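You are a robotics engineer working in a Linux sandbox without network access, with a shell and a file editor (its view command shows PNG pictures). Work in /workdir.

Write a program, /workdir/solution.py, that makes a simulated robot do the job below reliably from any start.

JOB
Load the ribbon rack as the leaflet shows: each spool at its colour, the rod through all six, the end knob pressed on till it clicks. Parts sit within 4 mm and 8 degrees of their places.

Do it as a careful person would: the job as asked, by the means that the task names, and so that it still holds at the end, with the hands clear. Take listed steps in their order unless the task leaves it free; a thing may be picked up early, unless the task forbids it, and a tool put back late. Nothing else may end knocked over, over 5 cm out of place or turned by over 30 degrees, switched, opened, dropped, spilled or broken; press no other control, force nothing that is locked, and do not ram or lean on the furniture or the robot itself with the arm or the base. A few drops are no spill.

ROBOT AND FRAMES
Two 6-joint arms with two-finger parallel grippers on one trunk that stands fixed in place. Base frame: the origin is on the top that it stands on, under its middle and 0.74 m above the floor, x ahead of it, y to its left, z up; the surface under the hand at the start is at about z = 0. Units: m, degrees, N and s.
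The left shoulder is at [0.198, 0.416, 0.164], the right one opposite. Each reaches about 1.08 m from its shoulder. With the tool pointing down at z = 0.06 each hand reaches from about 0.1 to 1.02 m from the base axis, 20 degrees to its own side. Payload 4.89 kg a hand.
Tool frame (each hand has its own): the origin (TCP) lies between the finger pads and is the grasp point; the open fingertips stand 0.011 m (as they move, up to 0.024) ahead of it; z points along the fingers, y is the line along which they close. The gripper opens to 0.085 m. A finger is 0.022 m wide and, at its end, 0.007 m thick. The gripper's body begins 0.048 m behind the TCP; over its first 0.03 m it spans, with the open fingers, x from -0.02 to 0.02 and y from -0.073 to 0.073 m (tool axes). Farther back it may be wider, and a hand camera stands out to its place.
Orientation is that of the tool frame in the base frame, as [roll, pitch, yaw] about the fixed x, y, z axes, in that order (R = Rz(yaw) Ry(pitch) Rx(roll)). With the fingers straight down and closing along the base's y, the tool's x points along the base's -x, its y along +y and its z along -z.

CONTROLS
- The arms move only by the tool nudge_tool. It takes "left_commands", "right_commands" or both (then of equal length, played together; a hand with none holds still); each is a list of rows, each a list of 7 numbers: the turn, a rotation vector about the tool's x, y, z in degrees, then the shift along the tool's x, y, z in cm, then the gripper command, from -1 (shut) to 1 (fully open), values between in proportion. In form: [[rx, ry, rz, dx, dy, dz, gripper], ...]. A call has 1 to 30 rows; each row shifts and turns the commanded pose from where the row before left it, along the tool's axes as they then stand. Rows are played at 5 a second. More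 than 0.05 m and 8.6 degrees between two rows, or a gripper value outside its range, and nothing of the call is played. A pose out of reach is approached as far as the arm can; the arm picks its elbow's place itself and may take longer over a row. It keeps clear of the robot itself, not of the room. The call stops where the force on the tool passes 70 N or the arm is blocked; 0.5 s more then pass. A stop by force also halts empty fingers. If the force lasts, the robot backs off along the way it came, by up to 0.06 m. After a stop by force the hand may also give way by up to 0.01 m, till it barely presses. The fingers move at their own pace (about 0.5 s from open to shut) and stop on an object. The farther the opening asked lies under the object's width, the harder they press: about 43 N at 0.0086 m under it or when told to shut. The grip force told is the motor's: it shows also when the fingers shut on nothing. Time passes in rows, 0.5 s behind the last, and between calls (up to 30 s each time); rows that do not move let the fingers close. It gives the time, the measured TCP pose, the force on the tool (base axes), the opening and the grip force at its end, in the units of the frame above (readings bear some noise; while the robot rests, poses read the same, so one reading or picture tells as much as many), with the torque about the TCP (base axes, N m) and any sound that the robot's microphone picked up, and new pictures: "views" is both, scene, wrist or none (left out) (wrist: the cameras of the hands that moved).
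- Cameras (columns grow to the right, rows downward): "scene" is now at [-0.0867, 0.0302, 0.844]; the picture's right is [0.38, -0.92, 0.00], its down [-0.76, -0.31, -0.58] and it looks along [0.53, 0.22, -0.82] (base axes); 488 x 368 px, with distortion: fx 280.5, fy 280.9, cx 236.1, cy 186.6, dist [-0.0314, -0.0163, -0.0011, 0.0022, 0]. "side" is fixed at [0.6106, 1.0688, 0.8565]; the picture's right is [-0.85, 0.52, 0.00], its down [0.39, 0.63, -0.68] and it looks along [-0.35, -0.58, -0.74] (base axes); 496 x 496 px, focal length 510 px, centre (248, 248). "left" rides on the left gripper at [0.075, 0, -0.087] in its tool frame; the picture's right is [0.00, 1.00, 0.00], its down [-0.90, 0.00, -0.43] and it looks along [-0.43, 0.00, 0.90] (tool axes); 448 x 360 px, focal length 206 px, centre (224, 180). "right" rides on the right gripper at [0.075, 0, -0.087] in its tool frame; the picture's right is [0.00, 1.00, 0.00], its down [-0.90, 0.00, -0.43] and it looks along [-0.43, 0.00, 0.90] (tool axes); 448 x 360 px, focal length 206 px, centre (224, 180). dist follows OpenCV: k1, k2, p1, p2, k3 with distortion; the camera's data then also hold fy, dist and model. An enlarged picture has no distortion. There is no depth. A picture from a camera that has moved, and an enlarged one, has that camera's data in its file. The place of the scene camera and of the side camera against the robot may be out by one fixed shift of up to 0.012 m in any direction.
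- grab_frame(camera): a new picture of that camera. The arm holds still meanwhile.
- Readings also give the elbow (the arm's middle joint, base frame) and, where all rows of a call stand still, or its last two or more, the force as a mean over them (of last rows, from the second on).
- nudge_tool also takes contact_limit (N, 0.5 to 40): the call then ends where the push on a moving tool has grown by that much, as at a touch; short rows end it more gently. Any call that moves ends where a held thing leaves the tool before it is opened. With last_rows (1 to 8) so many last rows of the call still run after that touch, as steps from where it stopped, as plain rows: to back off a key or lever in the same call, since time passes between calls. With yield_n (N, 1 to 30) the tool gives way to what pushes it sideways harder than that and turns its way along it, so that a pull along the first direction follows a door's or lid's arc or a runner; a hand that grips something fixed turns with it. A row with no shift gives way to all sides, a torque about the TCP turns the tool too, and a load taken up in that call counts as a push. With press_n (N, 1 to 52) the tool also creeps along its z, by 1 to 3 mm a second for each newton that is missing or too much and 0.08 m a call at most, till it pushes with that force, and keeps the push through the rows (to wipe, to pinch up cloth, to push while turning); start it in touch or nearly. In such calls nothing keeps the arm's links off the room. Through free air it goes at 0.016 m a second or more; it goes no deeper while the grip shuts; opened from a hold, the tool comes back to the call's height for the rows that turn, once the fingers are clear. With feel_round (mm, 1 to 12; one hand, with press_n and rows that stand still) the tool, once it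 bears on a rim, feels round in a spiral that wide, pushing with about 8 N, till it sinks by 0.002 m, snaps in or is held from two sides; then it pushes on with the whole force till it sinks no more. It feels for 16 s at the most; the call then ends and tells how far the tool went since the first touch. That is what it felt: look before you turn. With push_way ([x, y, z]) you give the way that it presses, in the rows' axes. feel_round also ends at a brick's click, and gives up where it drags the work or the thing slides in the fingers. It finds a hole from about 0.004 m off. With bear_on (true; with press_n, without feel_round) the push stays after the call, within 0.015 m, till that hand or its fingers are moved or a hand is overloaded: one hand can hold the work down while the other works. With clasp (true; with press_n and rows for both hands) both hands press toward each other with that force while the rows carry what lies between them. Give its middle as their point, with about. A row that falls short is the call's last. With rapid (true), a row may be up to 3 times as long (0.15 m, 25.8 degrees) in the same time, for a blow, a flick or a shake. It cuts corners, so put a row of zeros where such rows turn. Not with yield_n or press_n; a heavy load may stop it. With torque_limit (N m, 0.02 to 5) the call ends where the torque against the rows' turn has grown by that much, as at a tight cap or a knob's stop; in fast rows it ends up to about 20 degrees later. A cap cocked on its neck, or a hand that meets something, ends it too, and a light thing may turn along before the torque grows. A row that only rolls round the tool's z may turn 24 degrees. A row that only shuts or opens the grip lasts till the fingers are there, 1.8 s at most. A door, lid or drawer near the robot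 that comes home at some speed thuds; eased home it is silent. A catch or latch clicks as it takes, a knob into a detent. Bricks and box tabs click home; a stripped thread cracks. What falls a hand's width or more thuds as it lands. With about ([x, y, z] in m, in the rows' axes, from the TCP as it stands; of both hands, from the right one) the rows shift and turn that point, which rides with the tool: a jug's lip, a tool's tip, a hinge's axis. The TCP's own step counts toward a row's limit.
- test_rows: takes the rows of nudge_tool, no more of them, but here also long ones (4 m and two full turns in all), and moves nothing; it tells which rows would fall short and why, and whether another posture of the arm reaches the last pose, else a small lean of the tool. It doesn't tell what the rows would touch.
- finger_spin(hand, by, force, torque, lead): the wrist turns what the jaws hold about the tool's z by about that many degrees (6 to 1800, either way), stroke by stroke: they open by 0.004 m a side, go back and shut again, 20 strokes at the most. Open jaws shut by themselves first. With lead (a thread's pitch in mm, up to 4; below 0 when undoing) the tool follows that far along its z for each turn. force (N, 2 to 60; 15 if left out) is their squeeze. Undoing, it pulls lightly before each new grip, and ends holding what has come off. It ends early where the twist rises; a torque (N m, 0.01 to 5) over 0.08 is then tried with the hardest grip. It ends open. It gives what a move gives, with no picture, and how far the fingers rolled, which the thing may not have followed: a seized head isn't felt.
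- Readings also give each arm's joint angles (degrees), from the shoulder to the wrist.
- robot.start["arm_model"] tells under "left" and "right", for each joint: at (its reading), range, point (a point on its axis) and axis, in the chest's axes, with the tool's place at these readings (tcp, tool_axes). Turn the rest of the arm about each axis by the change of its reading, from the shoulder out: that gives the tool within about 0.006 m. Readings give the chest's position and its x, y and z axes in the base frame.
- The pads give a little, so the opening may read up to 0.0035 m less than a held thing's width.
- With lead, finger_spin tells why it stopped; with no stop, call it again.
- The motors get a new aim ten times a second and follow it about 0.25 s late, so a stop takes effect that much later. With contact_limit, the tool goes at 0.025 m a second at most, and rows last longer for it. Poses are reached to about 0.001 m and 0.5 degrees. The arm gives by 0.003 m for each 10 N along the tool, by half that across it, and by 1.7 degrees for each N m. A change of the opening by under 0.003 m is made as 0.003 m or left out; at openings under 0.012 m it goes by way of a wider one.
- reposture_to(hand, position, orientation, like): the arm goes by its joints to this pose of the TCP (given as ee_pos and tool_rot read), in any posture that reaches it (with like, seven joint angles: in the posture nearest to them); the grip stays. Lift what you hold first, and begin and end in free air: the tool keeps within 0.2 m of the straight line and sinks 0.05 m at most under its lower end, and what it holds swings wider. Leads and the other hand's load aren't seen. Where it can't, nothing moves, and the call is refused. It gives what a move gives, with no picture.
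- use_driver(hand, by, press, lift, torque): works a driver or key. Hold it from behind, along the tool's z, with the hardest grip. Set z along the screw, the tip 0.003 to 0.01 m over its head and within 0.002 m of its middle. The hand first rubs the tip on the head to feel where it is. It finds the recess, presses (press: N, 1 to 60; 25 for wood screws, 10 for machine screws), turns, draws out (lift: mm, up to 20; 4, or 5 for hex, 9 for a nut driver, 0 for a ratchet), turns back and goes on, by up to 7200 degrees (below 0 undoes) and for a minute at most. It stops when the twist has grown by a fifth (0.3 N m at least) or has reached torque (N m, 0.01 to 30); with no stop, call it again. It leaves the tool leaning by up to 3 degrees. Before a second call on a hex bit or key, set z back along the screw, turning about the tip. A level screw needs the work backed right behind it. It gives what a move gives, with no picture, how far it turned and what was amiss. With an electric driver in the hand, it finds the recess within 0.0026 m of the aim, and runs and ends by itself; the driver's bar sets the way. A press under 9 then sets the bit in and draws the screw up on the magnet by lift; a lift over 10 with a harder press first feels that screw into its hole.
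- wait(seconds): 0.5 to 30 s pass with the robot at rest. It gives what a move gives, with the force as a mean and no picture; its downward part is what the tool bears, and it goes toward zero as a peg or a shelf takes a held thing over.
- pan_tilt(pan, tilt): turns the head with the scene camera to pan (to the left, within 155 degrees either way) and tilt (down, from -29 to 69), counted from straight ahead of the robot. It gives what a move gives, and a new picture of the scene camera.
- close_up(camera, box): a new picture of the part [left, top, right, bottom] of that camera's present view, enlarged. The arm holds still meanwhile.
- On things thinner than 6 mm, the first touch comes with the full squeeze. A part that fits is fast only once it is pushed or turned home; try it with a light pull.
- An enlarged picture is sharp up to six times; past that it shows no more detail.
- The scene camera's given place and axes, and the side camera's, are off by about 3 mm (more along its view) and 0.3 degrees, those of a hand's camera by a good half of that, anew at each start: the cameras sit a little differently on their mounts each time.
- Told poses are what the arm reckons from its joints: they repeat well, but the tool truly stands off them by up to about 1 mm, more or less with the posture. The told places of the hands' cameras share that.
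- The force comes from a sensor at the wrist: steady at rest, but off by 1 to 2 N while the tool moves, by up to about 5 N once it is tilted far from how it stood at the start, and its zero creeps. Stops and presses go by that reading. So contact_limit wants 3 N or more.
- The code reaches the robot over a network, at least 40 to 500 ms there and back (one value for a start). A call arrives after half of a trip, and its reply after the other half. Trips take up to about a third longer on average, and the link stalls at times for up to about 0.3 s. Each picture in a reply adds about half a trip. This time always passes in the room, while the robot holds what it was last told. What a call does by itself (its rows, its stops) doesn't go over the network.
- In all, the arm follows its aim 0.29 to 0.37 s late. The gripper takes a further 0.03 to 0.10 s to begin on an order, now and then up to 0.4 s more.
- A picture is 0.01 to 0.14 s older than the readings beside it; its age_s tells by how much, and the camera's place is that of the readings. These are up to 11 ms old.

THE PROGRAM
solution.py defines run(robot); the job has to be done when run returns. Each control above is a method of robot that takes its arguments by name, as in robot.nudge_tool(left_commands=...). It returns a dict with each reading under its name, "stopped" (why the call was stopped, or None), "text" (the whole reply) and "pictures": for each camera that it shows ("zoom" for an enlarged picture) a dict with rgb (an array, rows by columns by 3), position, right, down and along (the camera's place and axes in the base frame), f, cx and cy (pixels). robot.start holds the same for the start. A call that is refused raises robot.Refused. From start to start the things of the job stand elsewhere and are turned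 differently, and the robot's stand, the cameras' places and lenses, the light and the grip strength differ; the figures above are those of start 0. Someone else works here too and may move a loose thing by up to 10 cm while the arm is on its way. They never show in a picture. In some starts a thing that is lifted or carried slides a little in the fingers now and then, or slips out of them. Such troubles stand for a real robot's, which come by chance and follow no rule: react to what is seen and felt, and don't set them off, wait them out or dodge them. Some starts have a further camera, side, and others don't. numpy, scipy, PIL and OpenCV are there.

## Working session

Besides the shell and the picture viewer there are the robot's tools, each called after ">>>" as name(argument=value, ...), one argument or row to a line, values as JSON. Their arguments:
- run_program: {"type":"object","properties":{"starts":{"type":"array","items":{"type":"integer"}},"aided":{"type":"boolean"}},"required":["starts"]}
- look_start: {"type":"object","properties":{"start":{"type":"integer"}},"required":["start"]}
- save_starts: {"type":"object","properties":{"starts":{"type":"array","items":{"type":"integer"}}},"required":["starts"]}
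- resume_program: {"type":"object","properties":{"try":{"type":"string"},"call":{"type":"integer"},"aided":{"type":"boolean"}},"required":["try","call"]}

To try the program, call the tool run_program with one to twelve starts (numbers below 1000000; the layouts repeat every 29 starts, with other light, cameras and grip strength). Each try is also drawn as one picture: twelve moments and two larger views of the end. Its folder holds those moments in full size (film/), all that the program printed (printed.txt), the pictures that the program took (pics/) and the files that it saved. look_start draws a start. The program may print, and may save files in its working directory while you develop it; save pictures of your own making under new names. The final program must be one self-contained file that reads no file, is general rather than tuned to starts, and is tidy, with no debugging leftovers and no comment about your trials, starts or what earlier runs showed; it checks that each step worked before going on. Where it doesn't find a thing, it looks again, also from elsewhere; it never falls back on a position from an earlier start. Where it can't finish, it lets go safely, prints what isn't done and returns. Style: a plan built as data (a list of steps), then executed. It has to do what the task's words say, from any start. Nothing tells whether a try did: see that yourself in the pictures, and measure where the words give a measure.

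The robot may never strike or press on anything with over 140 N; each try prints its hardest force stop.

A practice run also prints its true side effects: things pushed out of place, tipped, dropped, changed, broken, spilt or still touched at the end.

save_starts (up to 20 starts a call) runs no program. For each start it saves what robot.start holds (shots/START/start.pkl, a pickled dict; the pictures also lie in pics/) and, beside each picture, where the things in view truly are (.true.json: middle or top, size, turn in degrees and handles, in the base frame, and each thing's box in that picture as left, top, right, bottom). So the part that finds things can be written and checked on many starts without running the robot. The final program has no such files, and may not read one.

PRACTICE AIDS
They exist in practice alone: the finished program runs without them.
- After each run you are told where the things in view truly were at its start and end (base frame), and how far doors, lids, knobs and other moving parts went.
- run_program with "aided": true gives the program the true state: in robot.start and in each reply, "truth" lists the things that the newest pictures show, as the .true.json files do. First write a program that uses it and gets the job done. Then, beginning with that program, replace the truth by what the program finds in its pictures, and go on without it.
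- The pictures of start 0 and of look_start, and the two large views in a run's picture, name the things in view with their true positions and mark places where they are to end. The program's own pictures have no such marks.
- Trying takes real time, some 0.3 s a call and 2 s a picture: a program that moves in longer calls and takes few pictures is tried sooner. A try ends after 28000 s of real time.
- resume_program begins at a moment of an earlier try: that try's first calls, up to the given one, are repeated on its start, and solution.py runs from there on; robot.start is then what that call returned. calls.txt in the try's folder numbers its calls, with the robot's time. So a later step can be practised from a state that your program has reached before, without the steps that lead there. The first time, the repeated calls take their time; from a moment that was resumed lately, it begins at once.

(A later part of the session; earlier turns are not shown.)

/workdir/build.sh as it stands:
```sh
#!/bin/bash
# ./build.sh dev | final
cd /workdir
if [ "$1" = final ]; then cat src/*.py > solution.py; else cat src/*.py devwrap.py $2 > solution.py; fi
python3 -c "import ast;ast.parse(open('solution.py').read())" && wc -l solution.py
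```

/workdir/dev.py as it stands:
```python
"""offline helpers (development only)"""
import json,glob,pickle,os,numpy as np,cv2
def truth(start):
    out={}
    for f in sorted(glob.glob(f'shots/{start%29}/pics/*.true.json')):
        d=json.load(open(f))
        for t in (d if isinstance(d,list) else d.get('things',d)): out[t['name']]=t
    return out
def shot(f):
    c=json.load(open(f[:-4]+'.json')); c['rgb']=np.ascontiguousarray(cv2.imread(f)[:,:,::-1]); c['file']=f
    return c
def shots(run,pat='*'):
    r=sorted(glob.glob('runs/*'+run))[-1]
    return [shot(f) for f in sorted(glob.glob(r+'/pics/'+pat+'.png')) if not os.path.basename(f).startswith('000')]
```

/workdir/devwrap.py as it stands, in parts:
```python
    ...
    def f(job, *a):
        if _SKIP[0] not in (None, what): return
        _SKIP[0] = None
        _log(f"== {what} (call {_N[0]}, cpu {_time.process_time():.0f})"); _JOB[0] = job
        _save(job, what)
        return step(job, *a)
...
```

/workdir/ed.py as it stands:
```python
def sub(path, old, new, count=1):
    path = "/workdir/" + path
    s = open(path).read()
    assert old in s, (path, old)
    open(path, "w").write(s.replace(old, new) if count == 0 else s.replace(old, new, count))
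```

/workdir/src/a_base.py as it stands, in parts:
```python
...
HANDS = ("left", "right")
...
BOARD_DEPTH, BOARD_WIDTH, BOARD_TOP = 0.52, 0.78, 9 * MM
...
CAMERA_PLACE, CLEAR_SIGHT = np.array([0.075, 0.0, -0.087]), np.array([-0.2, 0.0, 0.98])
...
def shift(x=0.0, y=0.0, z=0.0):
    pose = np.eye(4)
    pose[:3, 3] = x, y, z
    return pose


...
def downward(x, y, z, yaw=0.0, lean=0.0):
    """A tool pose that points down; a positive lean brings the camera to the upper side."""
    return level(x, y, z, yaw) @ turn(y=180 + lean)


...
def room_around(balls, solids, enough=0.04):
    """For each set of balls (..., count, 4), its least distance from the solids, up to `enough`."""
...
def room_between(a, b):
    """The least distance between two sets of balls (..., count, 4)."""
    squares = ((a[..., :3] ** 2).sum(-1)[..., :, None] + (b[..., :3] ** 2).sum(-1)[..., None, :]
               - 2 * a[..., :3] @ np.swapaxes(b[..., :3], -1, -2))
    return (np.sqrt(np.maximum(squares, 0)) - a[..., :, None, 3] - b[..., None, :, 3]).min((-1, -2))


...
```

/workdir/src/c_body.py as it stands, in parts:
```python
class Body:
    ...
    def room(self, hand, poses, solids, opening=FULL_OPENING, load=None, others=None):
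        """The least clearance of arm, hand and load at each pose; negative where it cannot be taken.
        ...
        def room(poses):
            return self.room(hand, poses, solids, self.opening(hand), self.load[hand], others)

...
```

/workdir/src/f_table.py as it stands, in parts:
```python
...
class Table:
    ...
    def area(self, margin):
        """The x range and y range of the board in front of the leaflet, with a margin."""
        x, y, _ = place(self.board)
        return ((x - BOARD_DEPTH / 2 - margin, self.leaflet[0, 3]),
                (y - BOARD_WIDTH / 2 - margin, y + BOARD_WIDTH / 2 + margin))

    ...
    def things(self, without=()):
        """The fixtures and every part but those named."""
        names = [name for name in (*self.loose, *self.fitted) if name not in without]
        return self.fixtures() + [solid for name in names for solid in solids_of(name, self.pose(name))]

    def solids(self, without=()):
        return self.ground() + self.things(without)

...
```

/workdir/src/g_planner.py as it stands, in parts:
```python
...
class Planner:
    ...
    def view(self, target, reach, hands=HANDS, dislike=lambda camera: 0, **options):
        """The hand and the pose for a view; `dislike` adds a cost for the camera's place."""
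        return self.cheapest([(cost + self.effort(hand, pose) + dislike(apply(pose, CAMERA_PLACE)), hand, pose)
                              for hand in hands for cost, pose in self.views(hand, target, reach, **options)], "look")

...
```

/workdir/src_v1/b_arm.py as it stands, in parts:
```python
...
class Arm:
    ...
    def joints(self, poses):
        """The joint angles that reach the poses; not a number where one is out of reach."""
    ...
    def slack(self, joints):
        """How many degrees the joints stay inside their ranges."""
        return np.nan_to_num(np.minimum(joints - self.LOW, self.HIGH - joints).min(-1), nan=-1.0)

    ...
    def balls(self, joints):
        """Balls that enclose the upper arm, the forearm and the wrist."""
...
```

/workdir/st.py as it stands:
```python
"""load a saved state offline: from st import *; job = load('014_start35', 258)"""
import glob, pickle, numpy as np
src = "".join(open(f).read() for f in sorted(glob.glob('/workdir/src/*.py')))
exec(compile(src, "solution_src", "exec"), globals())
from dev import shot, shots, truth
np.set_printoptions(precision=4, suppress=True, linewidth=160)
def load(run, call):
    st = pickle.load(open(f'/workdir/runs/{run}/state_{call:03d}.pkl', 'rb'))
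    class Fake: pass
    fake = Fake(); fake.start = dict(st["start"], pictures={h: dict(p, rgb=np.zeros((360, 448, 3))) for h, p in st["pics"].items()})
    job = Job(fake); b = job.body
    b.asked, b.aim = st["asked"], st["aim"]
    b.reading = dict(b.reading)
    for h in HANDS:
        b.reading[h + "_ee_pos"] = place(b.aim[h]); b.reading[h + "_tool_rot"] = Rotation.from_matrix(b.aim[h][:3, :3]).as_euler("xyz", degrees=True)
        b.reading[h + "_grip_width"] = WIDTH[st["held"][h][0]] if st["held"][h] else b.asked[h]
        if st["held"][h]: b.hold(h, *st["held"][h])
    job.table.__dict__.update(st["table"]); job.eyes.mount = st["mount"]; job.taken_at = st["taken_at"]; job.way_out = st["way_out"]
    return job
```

```bash
cd /workdir && cat src/g_planner.py; diff runs/014_start44/solution.py solution.py
```

```text
# ---------------------------------------------------------------- choosing grips and places

def leaning_grip(half, width, lean, spare):
    """The tool's pose in the frame of a round part that is taken aslant from behind its z.

    The fingers' leading corners lie on the part's axis, `spare` short of its far face.
    """
    return shift(z=half - spare) @ turn(y=lean) @ shift(math.copysign(FINGER_HALF, lean), 0, -fingertip(width))


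KNOB_GRIP = leaning_grip(KNOB_HALF, WIDTH["knob"], 55, 3.5 * MM)


def grip_from_above(point, along, width, depth):
    """The tool's pose with its x along a level direction and its fingertips `depth` under a point."""
    return frame(point + (fingertip(width) - depth) * UP, -UP, along)


def with_part_at(goal, held):
    """The tool's pose that brings a round part, held at this pose, to the goal, with the fingers pointing down."""
    return frame(place(goal), axis(goal), -UP) @ inverse(frame(place(held), axis(held), UP))


class Planner:
    """Rates the ways to do a thing by the room that they leave and the strain on the arm."""

    HOVER = 0.085
    ROD_GRIP, ROD_FIRST_DEPTH = 176 * MM, 115 * MM

    def __init__(self, body, table):
        self.body, self.table = body, table

    def cost(self, hand, poses, openings, without, load=None, rises=(0, HOVER), others=None, least=2.5 * MM):
        """For each pose, what it costs to come down to it from above; infinite where there is no room."""
        poses = np.array(poses).reshape(-1, 4, 4)
        things, ground = self.table.things(without), self.table.ground()
        cost, room = np.zeros(len(poses)), np.full(len(poses), 0.04)
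        for opening in openings:
            tool = carried(poses, np.vstack([PALM_BALLS, finger_balls(opening)]))
            room[room_around(tool, ground) < 1.5 * MM] = -1
        for rise in rises:
            left = np.flatnonzero(room > least)
            lifted = raised(poses[left], rise)
            room[left] = np.minimum(room[left], self.body.room(hand, lifted, things, max(openings), load, others))
            cost[left] = np.maximum(cost[left], self.body.strain(hand, lifted))
        left = np.flatnonzero(room > least)
        wrists = self.body.arms[hand].balls(self.body.arms[hand].joints(poses[left]))[2]
        room[left] = np.minimum(room[left], room_around(wrists, ground) if len(left) else 0)
        return np.where(room > least, cost + 3 * np.exp(-room.clip(0) / 0.007), np.inf)

    def effort(self, hand, poses):
        """A small cost for the way from where the hand stands."""
        arm = self.body.arms[hand]
        way = np.abs(arm.joints(np.array(poses)) - arm.joints(self.body.aim[hand])).max(-1)
        return np.nan_to_num(way, nan=360.0) / 500

    @staticmethod
    def cheapest(options, what):
        """The rest of the option whose first entry, its cost, is lowest."""
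        options = [option for option in options if np.isfinite(option[0])]
        if not options:
            raise NoRoom(f"no hand has room to {what}")
        return min(options, key=lambda option: option[0])[1:]

    # Views.

    def views(self, hand, target, reach, yaws=range(0, 360, 20), leans=(0, 20, -20), others=None):
        """(cost, pose) of tool poses from which the camera sees the target past the fingers."""
        ways = list(itertools.product(yaws, leans))
        poses = [downward(*target, *way) @ shift(*-(CAMERA_PLACE + reach * CLEAR_SIGHT)) for way in ways]
        cost = self.cost(hand, poses, [self.body.opening(hand)], (), self.body.load[hand], (0,), others, 0.015)
        return list(zip(cost + [abs(lean) / 60 for _, lean in ways], poses))

    def view(self, target, reach, hands=HANDS, dislike=lambda camera: 0, **options):
        """The hand and the pose for a view; `dislike` adds a cost for the camera's place."""
        return self.cheapest([(cost + self.effort(hand, pose) + dislike(apply(pose, CAMERA_PLACE)), hand, pose)
                              for hand in hands for cost, pose in self.views(hand, target, reach, **options)], "look")

    # Spools.

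    def over_slot(self, colour, rack):
        """The tool's pose with the spool in its seat and the camera toward the rack's middle."""
        return grip_from_above(place(rack @ seat(colour)), -np.sign(SLOT_X[colour]) * rack[:3, 0],
                               WIDTH[colour], 0.012)

    def slot_cost(self, hand, colour, rack):
        return self.cost(hand, self.over_slot(colour, rack), [0.066], ("rack", *COLOURS))[0]

    def rim_grips(self, hand, colour, poses):
        """(cost, pose) of the better grip on each spool that stands on its rim."""
        grips = [[frame(place(pose), -UP + axis(pose) * axis(pose)[2], sign * axis(pose))
                  @ shift(z=0.012 - fingertip(WIDTH[colour])) for sign in (-1, 1)] for pose in poses]
        costs = self.cost(hand, grips, [OPENING[colour]], [colour]).reshape(-1, 2)
        costs += self.effort(hand, grips) / 2
        return [(cost.min(), pair[cost.argmin()]) for cost, pair in zip(costs, grips)]

    def seatings(self, colour):
        """(cost, hand, grip) of the ways to take the spool straight to its slot; none unless it stands on its rim."""
        spool, rack = self.table.pose(colour), self.table.pose("rack")
        options = [(cost + self.slot_cost(hand, colour, rack), hand, grip) for hand in HANDS
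                   for cost, grip in self.rim_grips(hand, colour, [spool]) if abs(axis(spool)[2]) < 0.3]
        return [option for option in options if np.isfinite(option[0])]

    def leaning_grips(self, hand, name, lean, ends=(0, 180)):
        """(cost, pose) of the best grip with this lean on a spool or the knob, from behind it or from either end."""
        half, pose = KNOB_HALF if name == "knob" else SPOOL_HALF, self.table.pose(name)
        ways = list(itertools.product(ends, range(0, 360, 12), (3.5 * MM, 6.5 * MM)))
        grips = np.array([pose @ turn(x=end) @ turn(z=spin) @ leaning_grip(half, WIDTH[name], lean, spare)
                          for end, spin, spare in ways])
        cost = self.cost(hand, grips, [WIDTH[name], OPENING[name]], [name]) + self.effort(hand, grips)
        cost += [60 * spare for _, _, spare in ways]
        return cost.min(), grips[cost.argmin()]

    def standing_up(self, name):
        """The hand, its grip on a spool or the knob, and the tool's pose with that set on its rim at a free spot."""
        spots, part = self.table.free_spots([name], 10), self.table.pose(name)
        ways = [(spot + WIDTH[name] / 2 * UP, room, yaw) for spot, room in spots for yaw in range(0, 360, 30)]
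        if not ways:
            raise Trouble("there is no free spot on the board")
        onward = self.onward_costs(name, [level(*centre, yaw) @ turn(y=90) for centre, _, yaw in ways])
        spot_cost = np.array([2 * math.exp(-room / 0.05) + math.dist(centre, place(part)) for centre, room, _ in ways])
        options = []
        for hand, lean in itertools.product(HANDS, (55, 45, 35, 65, 25, -25, -35, -45)):
            cost, grip = self.leaning_grips(hand, name, lean)
            if np.isfinite(cost):
                held = place(inverse(grip) @ part)
                downs = np.array([downward(*centre, yaw, lean - math.copysign(90, lean)) @ shift(*-held)
                                  for centre, _, yaw in ways])
                joints = self.body.arms[hand].joints
                costs = (self.cost(hand, downs, [OPENING[name]], [name]) + spot_cost
                         + np.minimum(onward[hand], onward[OTHER[hand]] + 0.5)
                         + np.nan_to_num(np.abs(joints(downs) - joints(grip)).max(-1)) / 300)
                options.append((cost + costs.min() + abs(lean - 50) / 150, hand, grip, downs[costs.argmin()]))
        return self.cheapest(options, f"stand the {title(name)} on its rim")

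    def onward_costs(self, name, stands):
        """For each hand, the costs of fitting a part that stands on its rim at each of these poses."""
        if name in COLOURS:
            return {hand: np.array([cost for cost, _ in self.rim_grips(hand, name, stands)])
                    + self.slot_cost(hand, name, self.table.pose("rack")) for hand in HANDS}
        grips = [[stand @ turn(x=end) @ KNOB_GRIP for end in (0, 180)] for stand in stands]
        costs = self.cost("left", grips, [OPENING[name]], [name]).reshape(-1, 2).max(1)
        return {"left": costs, "right": costs + np.inf}

    # The rod and the knob.

    def rod_grip(self, rod, sign):
        point = place(rod @ shift(z=-self.ROD_GRIP))
        return grip_from_above(point, sign * axis(rod), WIDTH["rod"], min(8 * MM, point[2] - BOARD_TOP - 2.5 * MM))

    @staticmethod
    def head_grip(rod):
        return grip_from_above(place(rod @ ROD_HEAD @ shift(z=-4 * MM)), axis(rod), WIDTH["knob"], 0.01)

    def threading(self, rack, sign):
        """The right hand's poses with the rod before the purple plate and part way in."""
        return [self.rod_grip(rack @ on_rod_axis(PLATE_OUTER - depth), sign) for depth in (-0.02, self.ROD_FIRST_DEPTH)]

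    @staticmethod
    def backstop(rack, x):
        """The right hand's pose with the edge of its shut fingers on the rod's axis at x."""
        return grip_from_above(apply(rack, [x + FINGER_HALF, 0, HOLE_Z]), -rack[:3, 0], 0, 0.013)

    @staticmethod
    def brace(rack):
        """The left hand's pose with the edges of its open fingers on the red plate."""
        return grip_from_above(apply(rack, [-PLATE_OUTER - FINGER_HALF, 0, HOLE_Z]), rack[:3, 0], OPENING["rod"], 0.012)

    def knob_grips(self):
        """(cost, hand, grip) of the ways to take the knob straight to the rod."""
        options = [(cost + abs(lean - 55) / 30, "left", grip) for lean in (55, 48, 62)
                   for cost, grip in [self.leaning_grips("left", "knob", lean, ends=[0])]]
        return [option for option in options if np.isfinite(option[0])]

    # The rack.

    @staticmethod
    def rack_grip(x, yaw, lean):
        """The tool's pose in the rack's frame with the fingers on the rails at x."""
        height = DOT_Z + 2.5 * MM + FINGER_HALF * abs(math.sin(math.radians(lean)))
        return downward(x, 0, height, yaw, lean) @ shift(z=-fingertip(WIDTH["rack"]))

    def working_cost(self, racks):
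        """How hard the loading, the threading and the pressing are with the rack at each of these poses."""
        parts = ("rack", "rod", "knob", *COLOURS)

        def worst(hand, poses_of, opening, load=None):
            poses = [poses_of(rack) for rack in racks]
            return self.cost(hand, poses, [opening], parts, load).reshape(len(racks), -1).max(1)

        rod = balls_of("rod", inverse(self.rod_grip(ROD_HOME, 1)) @ ROD_HOME)[::6]
        costs = [np.min([worst(hand, lambda rack: [self.over_slot(colour, rack) for colour in half], 0.066)
                         for hand in HANDS], 0) for half in (("red", "yellow"), ("green", "purple"))]
        costs += [worst("right", lambda rack: self.threading(rack, 1), OPENING["rod"], rod),
                  worst("right", lambda rack: [self.backstop(rack, x) for x in (0.12, 0.26)], 0),
                  worst("left", lambda rack: [self.brace(rack)], OPENING["rod"]),
                  worst("left", lambda rack: [with_part_at(rack @ KNOB_HOME @ shift(z=z), inverse(KNOB_GRIP))
                                              for z in (0.015, -0.04)], OPENING["knob"])]
        return np.sum(costs, 0)

    def rack_cost(self, racks):
        """The working cost, and more where a rack crowds another part or overhangs the board."""
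        skin = carried(np.array(racks), balls_of("rack", np.eye(4))[::3])
        rest = [solid for name in ("rest", "rod") if name in self.table.loose
                for solid in solids_of(name, self.table.pose(name))]
        room = np.minimum(room_around(skin, self.table.things(("rack", "rest", "rod", *self.table.fitted)), 0.1),
                          room_around(skin, rest, 0.1) + 0.01)
        inset = apply(inverse(self.table.board), skin[..., :3])[..., 0].min(1) + BOARD_DEPTH / 2
        cost = np.where((room > 0.012) & (inset > -0.01), 5 * np.exp(-room / 0.02) + np.exp(-inset / 0.02), np.inf)
        left = np.flatnonzero(np.isfinite(cost))
        if len(left):
            cost[left] += self.working_cost([racks[i] for i in left])
        return cost

    def rack_move(self):
        """None if the rack stands well; otherwise the hand, its grip and its pose at a better place."""
        now = self.table.pose("rack")
        xs, ys = np.arange(-0.21, 0.0, 0.015), np.arange(-0.03, 0.16, 0.015)
        ways = list(itertools.product(xs, ys, (0, -12, 12, -24, 24)))
        racks = [self.table.board @ level(x, y, BOARD_TOP, askew - 90) for x, y, askew in ways]
        costs = self.rack_cost(racks) + [abs(askew) / 50 for _, _, askew in ways]
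        costs += [distance(rack, now) for rack in racks]
        if angle_between(now[:3, 0], [0, -1, 0]) < 28 and self.rack_cost([now])[0] < costs.min() + 0.8:
            return None
        options, best = [], np.argsort(costs)[:20]
        for hand, x, yaw, lean in itertools.product(HANDS, (0, -0.032, 0.032), (0, 180), (0, -14, 14)):
            grip = self.rack_grip(x, yaw, lean)
            poses = np.array([now, *(racks[i] for i in best)]) @ grip
            at_grip, *at_goals = self.cost(hand, poses, [OPENING["rack"]], ["rack"])
            joints = self.body.arms[hand].joints(poses)
            totals = (at_grip + costs[best] + at_goals + np.nan_to_num(np.abs(joints[1:] - joints[0]).max(-1)) / 200
                      + abs(x) * 15 + abs(lean) / 25)
            options += [(total, hand, poses[0], goal) for total, goal in zip(totals, poses[1:])]
        return self.cheapest(options, "turn the rack")
370c370
<     TRAVEL_ROOM = 0.012
---
>     TRAVEL_ROOM, LINK_MARGIN = 0.012, 8 * MM
437a438
>         The links feel no touch, so they keep a margin from the solids.
450c451,452
<             room[chunk] = np.min([room_around(moving, solids), room_between(moving, others),
---
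>             links = np.concatenate([upper, fore, wrist], 1) + [0, 0, 0, self.LINK_MARGIN]
>             room[chunk] = np.min([room_around(np.concatenate([links, held], 1), solids), room_between(moving, others),
568,569c570,572
<         """A slow straight move that ends at a touch. Returns whether it touched."""
<         stopped = self.play({hand: straight(self.aim[hand], goal, step)}, contact_limit=limit)
---
>         """A slow straight move that ends at a touch, with the aim left on its line. Returns whether it touched."""
>         start = self.aim[hand]
>         stopped = self.play({hand: straight(start, goal, step)}, contact_limit=limit)
571a575,577
>         if stopped and "line" in stopped:
>             path = straight(start, goal, 0.1 * MM)
>             self.aim[hand] = path[np.argmin(np.linalg.norm(place(path) - place(self.pose(hand)), axis=1))]
827c833
<     """The pose of a spool or of the knob, away from the taken points, or None.
---
>     """The pose of a spool or of the knob, in line with none of the taken points, or None.
855c861,865
<     best, best_score = None, 0.6
---
>     def is_taken(centre):
>         return any(np.linalg.norm(np.cross(unit(centre - camera), point - camera)) < 1.2 * radius
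>                    for point in taken for camera in (place(picture.pose) for picture in pictures))
> 
>     best, best_score, enough = None, 0.6, 0.65 if name == "knob" else 0.8
857c867
<         for guess, freedom in guesses() if best_score < 0.8 else ():
---
>         for guess, freedom in guesses() if best_score < enough else ():
860c870
<             if score > best_score and all(math.dist(place(pose), point) > 0.02 for point in taken):
---
>             if score > best_score and not is_taken(place(pose)):
923c933
<         """The robot's head on its pole, the leaflet, and whatever may stand beside the board."""
---
>         """The robot's head on its pole, the leaflet, and whatever may stand behind and beside the board."""
925,926c935
<         solids = [drum(base, 0.04, (0, 0.8)), drum(shift(-0.04), 0.12, (0.72, 1.0)),
<                   block(base, (0.75, 2), (-2, 2), (0, 2))]
---
>         solids = [drum(base, 0.04, (0, 0.8)), drum(shift(-0.04), 0.12, (0.72, 1.0))]
928,930c937,940
<             return solids + [block(base, (0.32, 2), (-2, 2), (0, self.LEAFLET_TOP)),
<                              block(base, (-2, 2), (-2, 2), (0, self.CLUTTER_TOP))]
<         half, y = LEAFLET_WIDTH / 2 + 0.012, self.board[1, 3]
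---
>             return solids + [block(base, (x, 2), (-2, 2), (0, top))
>                              for x, top in ((-2, self.CLUTTER_TOP), (0.32, self.LEAFLET_TOP), (0.7, 2))]
>         half, (x, y, _) = LEAFLET_WIDTH / 2 + 0.012, place(self.board)
>         solids.append(block(base, (x + BOARD_DEPTH / 2, 2), (-2, 2), (0, 2)))
```

```bash
cd /workdir && cat > q1.py <<'E'
from st import *
job = load('015_start74', 29)
t = job.table; t.surveyed = False; b = job.body
print(t.board, t.leaflet, b.arms['left'].base)
(front, back), _ = t.area(0.06)
for y in (-0.2, 0.2):
  mid = np.array(((front+back)/2, t.board[1,3]+y, BOARD_TOP))
  for hand in HANDS:
    for yaw in (0,-25,25):
        pose = downward(*mid, yaw, 0) @ shift(*-(CAMERA_PLACE + 0.44*CLEAR_SIGHT))
        arm = b.arms[hand]; j = arm.joints(pose[None])
        if arm.slack(j)[0] <= 0: print(y, hand, yaw, 'unreach', j.round(0)); continue
        up, fo, wr = arm.balls(j)
        print(y, hand, yaw, j.round(0), b.room(hand, pose, t.things()), [ [round(float(room_around(x, [s], 0.2)[0]),3) for s in t.things()[:9]] for x in (up, fo, wr)])
E
python3 q1.py
```

```text
[[ 0.9997  0.0262  0.      0.454 ]
 [-0.0262  0.9997  0.      0.332 ]
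 [ 0.      0.      1.      0.    ]
 [ 0.      0.      0.      1.    ]] [[ 0.9997  0.0262  0.      0.525 ]
 [-0.0262  0.9997  0.      0.332 ]
 [ 0.      0.      1.      0.    ]
 [ 0.      0.      0.      1.    ]] [0.06   0.4201 0.1641]
-0.2 left 0 [[ 28. -18. 104.  86.  90.  28.]] [0.04] [[0.18, 0.2, 0.2, 0.2, 0.2, 0.2, 0.2, 0.2, 0.069], [0.2, 0.2, 0.2, 0.2, 0.2, 0.2, 0.2, 0.2, 0.2], [0.197, 0.185, 0.2, 0.2, 0.2, 0.2, 0.2, 0.2, 0.2]]
-0.2 left -25 [[ 27. -18. 104.  86.  90.   2.]] [0.04] [[0.178, 0.2, 0.2, 0.2, 0.2, 0.2, 0.2, 0.2, 0.068], [0.2, 0.2, 0.2, 0.2, 0.2, 0.2, 0.2, 0.2, 0.2], [0.2, 0.187, 0.2, 0.2, 0.2, 0.2, 0.2, 0.2, 0.2]]
-0.2 left 25 [[ 29. -17. 103.  86.  90.  54.]] [0.04] [[0.18, 0.2, 0.2, 0.2, 0.2, 0.2, 0.2, 0.2, 0.069], [0.2, 0.2, 0.2, 0.2, 0.2, 0.2, 0.2, 0.2, 0.2], [0.196, 0.184, 0.2, 0.2, 0.2, 0.2, 0.2, 0.2, 0.2]]
-0.2 right 0 [[52. 14. 73. 87. 90. 52.]] [0.04] [[0.157, 0.143, 0.2, 0.2, 0.085, 0.2, 0.2, 0.2, 0.2], [0.145, 0.132, 0.2, 0.2, 0.2, 0.2, 0.2, 0.2, 0.2], [0.163, 0.163, 0.2, 0.2, 0.2, 0.2, 0.2, 0.2, 0.2]]
-0.2 right -25 [[53. 15. 72. 87. 90. 78.]] [0.04] [[0.153, 0.141, 0.2, 0.2, 0.085, 0.2, 0.2, 0.2, 0.2], [0.141, 0.131, 0.2, 0.2, 0.2, 0.2, 0.2, 0.2, 0.2], [0.165, 0.165, 0.2, 0.2, 0.2, 0.2, 0.2, 0.2, 0.2]]
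-0.2 right 25 [[52. 13. 74. 87. 90. 27.]] [0.04] [[0.16, 0.144, 0.2, 0.2, 0.084, 0.2, 0.2, 0.2, 0.2], [0.149, 0.134, 0.2, 0.2, 0.2, 0.2, 0.2, 0.2, 0.2], [0.162, 0.163, 0.2, 0.2, 0.2, 0.2, 0.2, 0.2, 0.2]]
0.2 left 0 [[-52. -34. 112.  78.  90. -52.]] [0.0121] [[0.051, 0.15, 0.2, 0.2, 0.2, 0.2, 0.2, 0.2, 0.02], [0.042, 0.145, 0.2, 0.2, 0.2, 0.2, 0.2, 0.2, 0.2], [0.2, 0.2, 0.2, 0.2, 0.2, 0.2, 0.2, 0.2, 0.2]]
0.2 left -25 [[-53. -34. 112.  79.  90. -78.]] [0.0121] [[0.054, 0.148, 0.2, 0.2, 0.2, 0.2, 0.2, 0.2, 0.02], [0.045, 0.144, 0.2, 0.2, 0.2, 0.2, 0.2, 0.2, 0.2], [0.2, 0.2, 0.2, 0.2, 0.2, 0.2, 0.2, 0.2, 0.2]]
0.2 left 25 [[-51. -34. 113.  78.  90. -26.]] [0.0121] [[0.05, 0.15, 0.2, 0.2, 0.2, 0.2, 0.2, 0.2, 0.02], [0.04, 0.146, 0.2, 0.2, 0.2, 0.2, 0.2, 0.2, 0.2], [0.2, 0.2, 0.2, 0.2, 0.2, 0.2, 0.2, 0.2, 0.2]]
0.2 right 0 unreach [[67. nan nan nan 90. 67.]]
0.2 right -25 unreach [[67. nan nan nan 90. 92.]]
0.2 right 25 unreach [[67. nan nan nan 90. 42.]]
```

```bash
cd /workdir && python3 - <<'E'
from ed import sub
sub("src/c_body.py", """        The links feel no touch, so they keep a margin from the solids.
""", """        Forearm and wrist feel no touch, so they keep a margin from the solids.
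""")
sub("src/c_body.py", """            links = np.concatenate([upper, fore, wrist], 1) + [0, 0, 0, self.LINK_MARGIN]
            room[chunk] = np.min([room_around(np.concatenate([links, held], 1), solids), room_between(moving, others),
                                  room_between(end, arm.column), room_between(end, upper),
                                  room_between(held, fore)], 0)
""", """            padded = np.concatenate([fore, wrist], 1) + [0, 0, 0, self.LINK_MARGIN]
            room[chunk] = np.min([room_around(np.concatenate([upper, padded, held], 1), solids),
                                  room_between(moving, others), room_between(end, arm.column),
                                  room_between(end, upper), room_between(held, fore)], 0)
""")
E
cat > q2.py <<'E'
from st import *
import sys
for run in sorted(glob.glob('/workdir/runs/015_start*')):
    name = run.split('/')[-1]
    calls = sorted(int(f[-7:-4]) for f in glob.glob(run+'/state_*.pkl'))
    job = load(name, calls[4])
    t = job.table; t.surveyed = False
    (front, back), _ = t.area(0.06)
    out = []
    for yaw, lean, spread, margin in ((0, 0, 0.2, 0.06), (180, 15, 0.3, 0.06), (90, 0, 0.12, 0.15), (-90, 0, 0.4, 0.3)):
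        for y in (-spread, spread):
            mid = np.array(((front+back)/2, t.board[1,3]+y, BOARD_TOP))
            try: out.append(job.planner.view(mid, 0.44, yaws=yaw+np.array([0,-25,25]), leans=(lean,))[0][0])
            except NoRoom: out.append('-')
    print(name, t.board[:2,3], ''.join(out))
E
python3 q2.py
```

```text
015_start58 [0.47  0.336] llrlllll
015_start59 [ 0.466 -0.244] rrrlrrrl
015_start65 [ 0.418 -0.224] rrrlrrrl
015_start74 [0.454 0.332] llrlllll
015_start75 [0.474 0.34 ] llrlllll
015_start77 [0.474 0.34 ] llrlllll
015_start78 [0.466 0.356] llrlllll
015_start79 [0.438 0.32 ] llrlllll
015_start81 [0.462 0.336] llrlllll
015_start83 [ 0.466 -0.26 ] rrrrrrrl
015_start84 [0.462 0.336] llrlllll
015_start85 [ 0.47 -0.24] rrrlrrrl
```

```bash
cd /workdir && ./build.sh dev
```

```text
1989 solution.py
```

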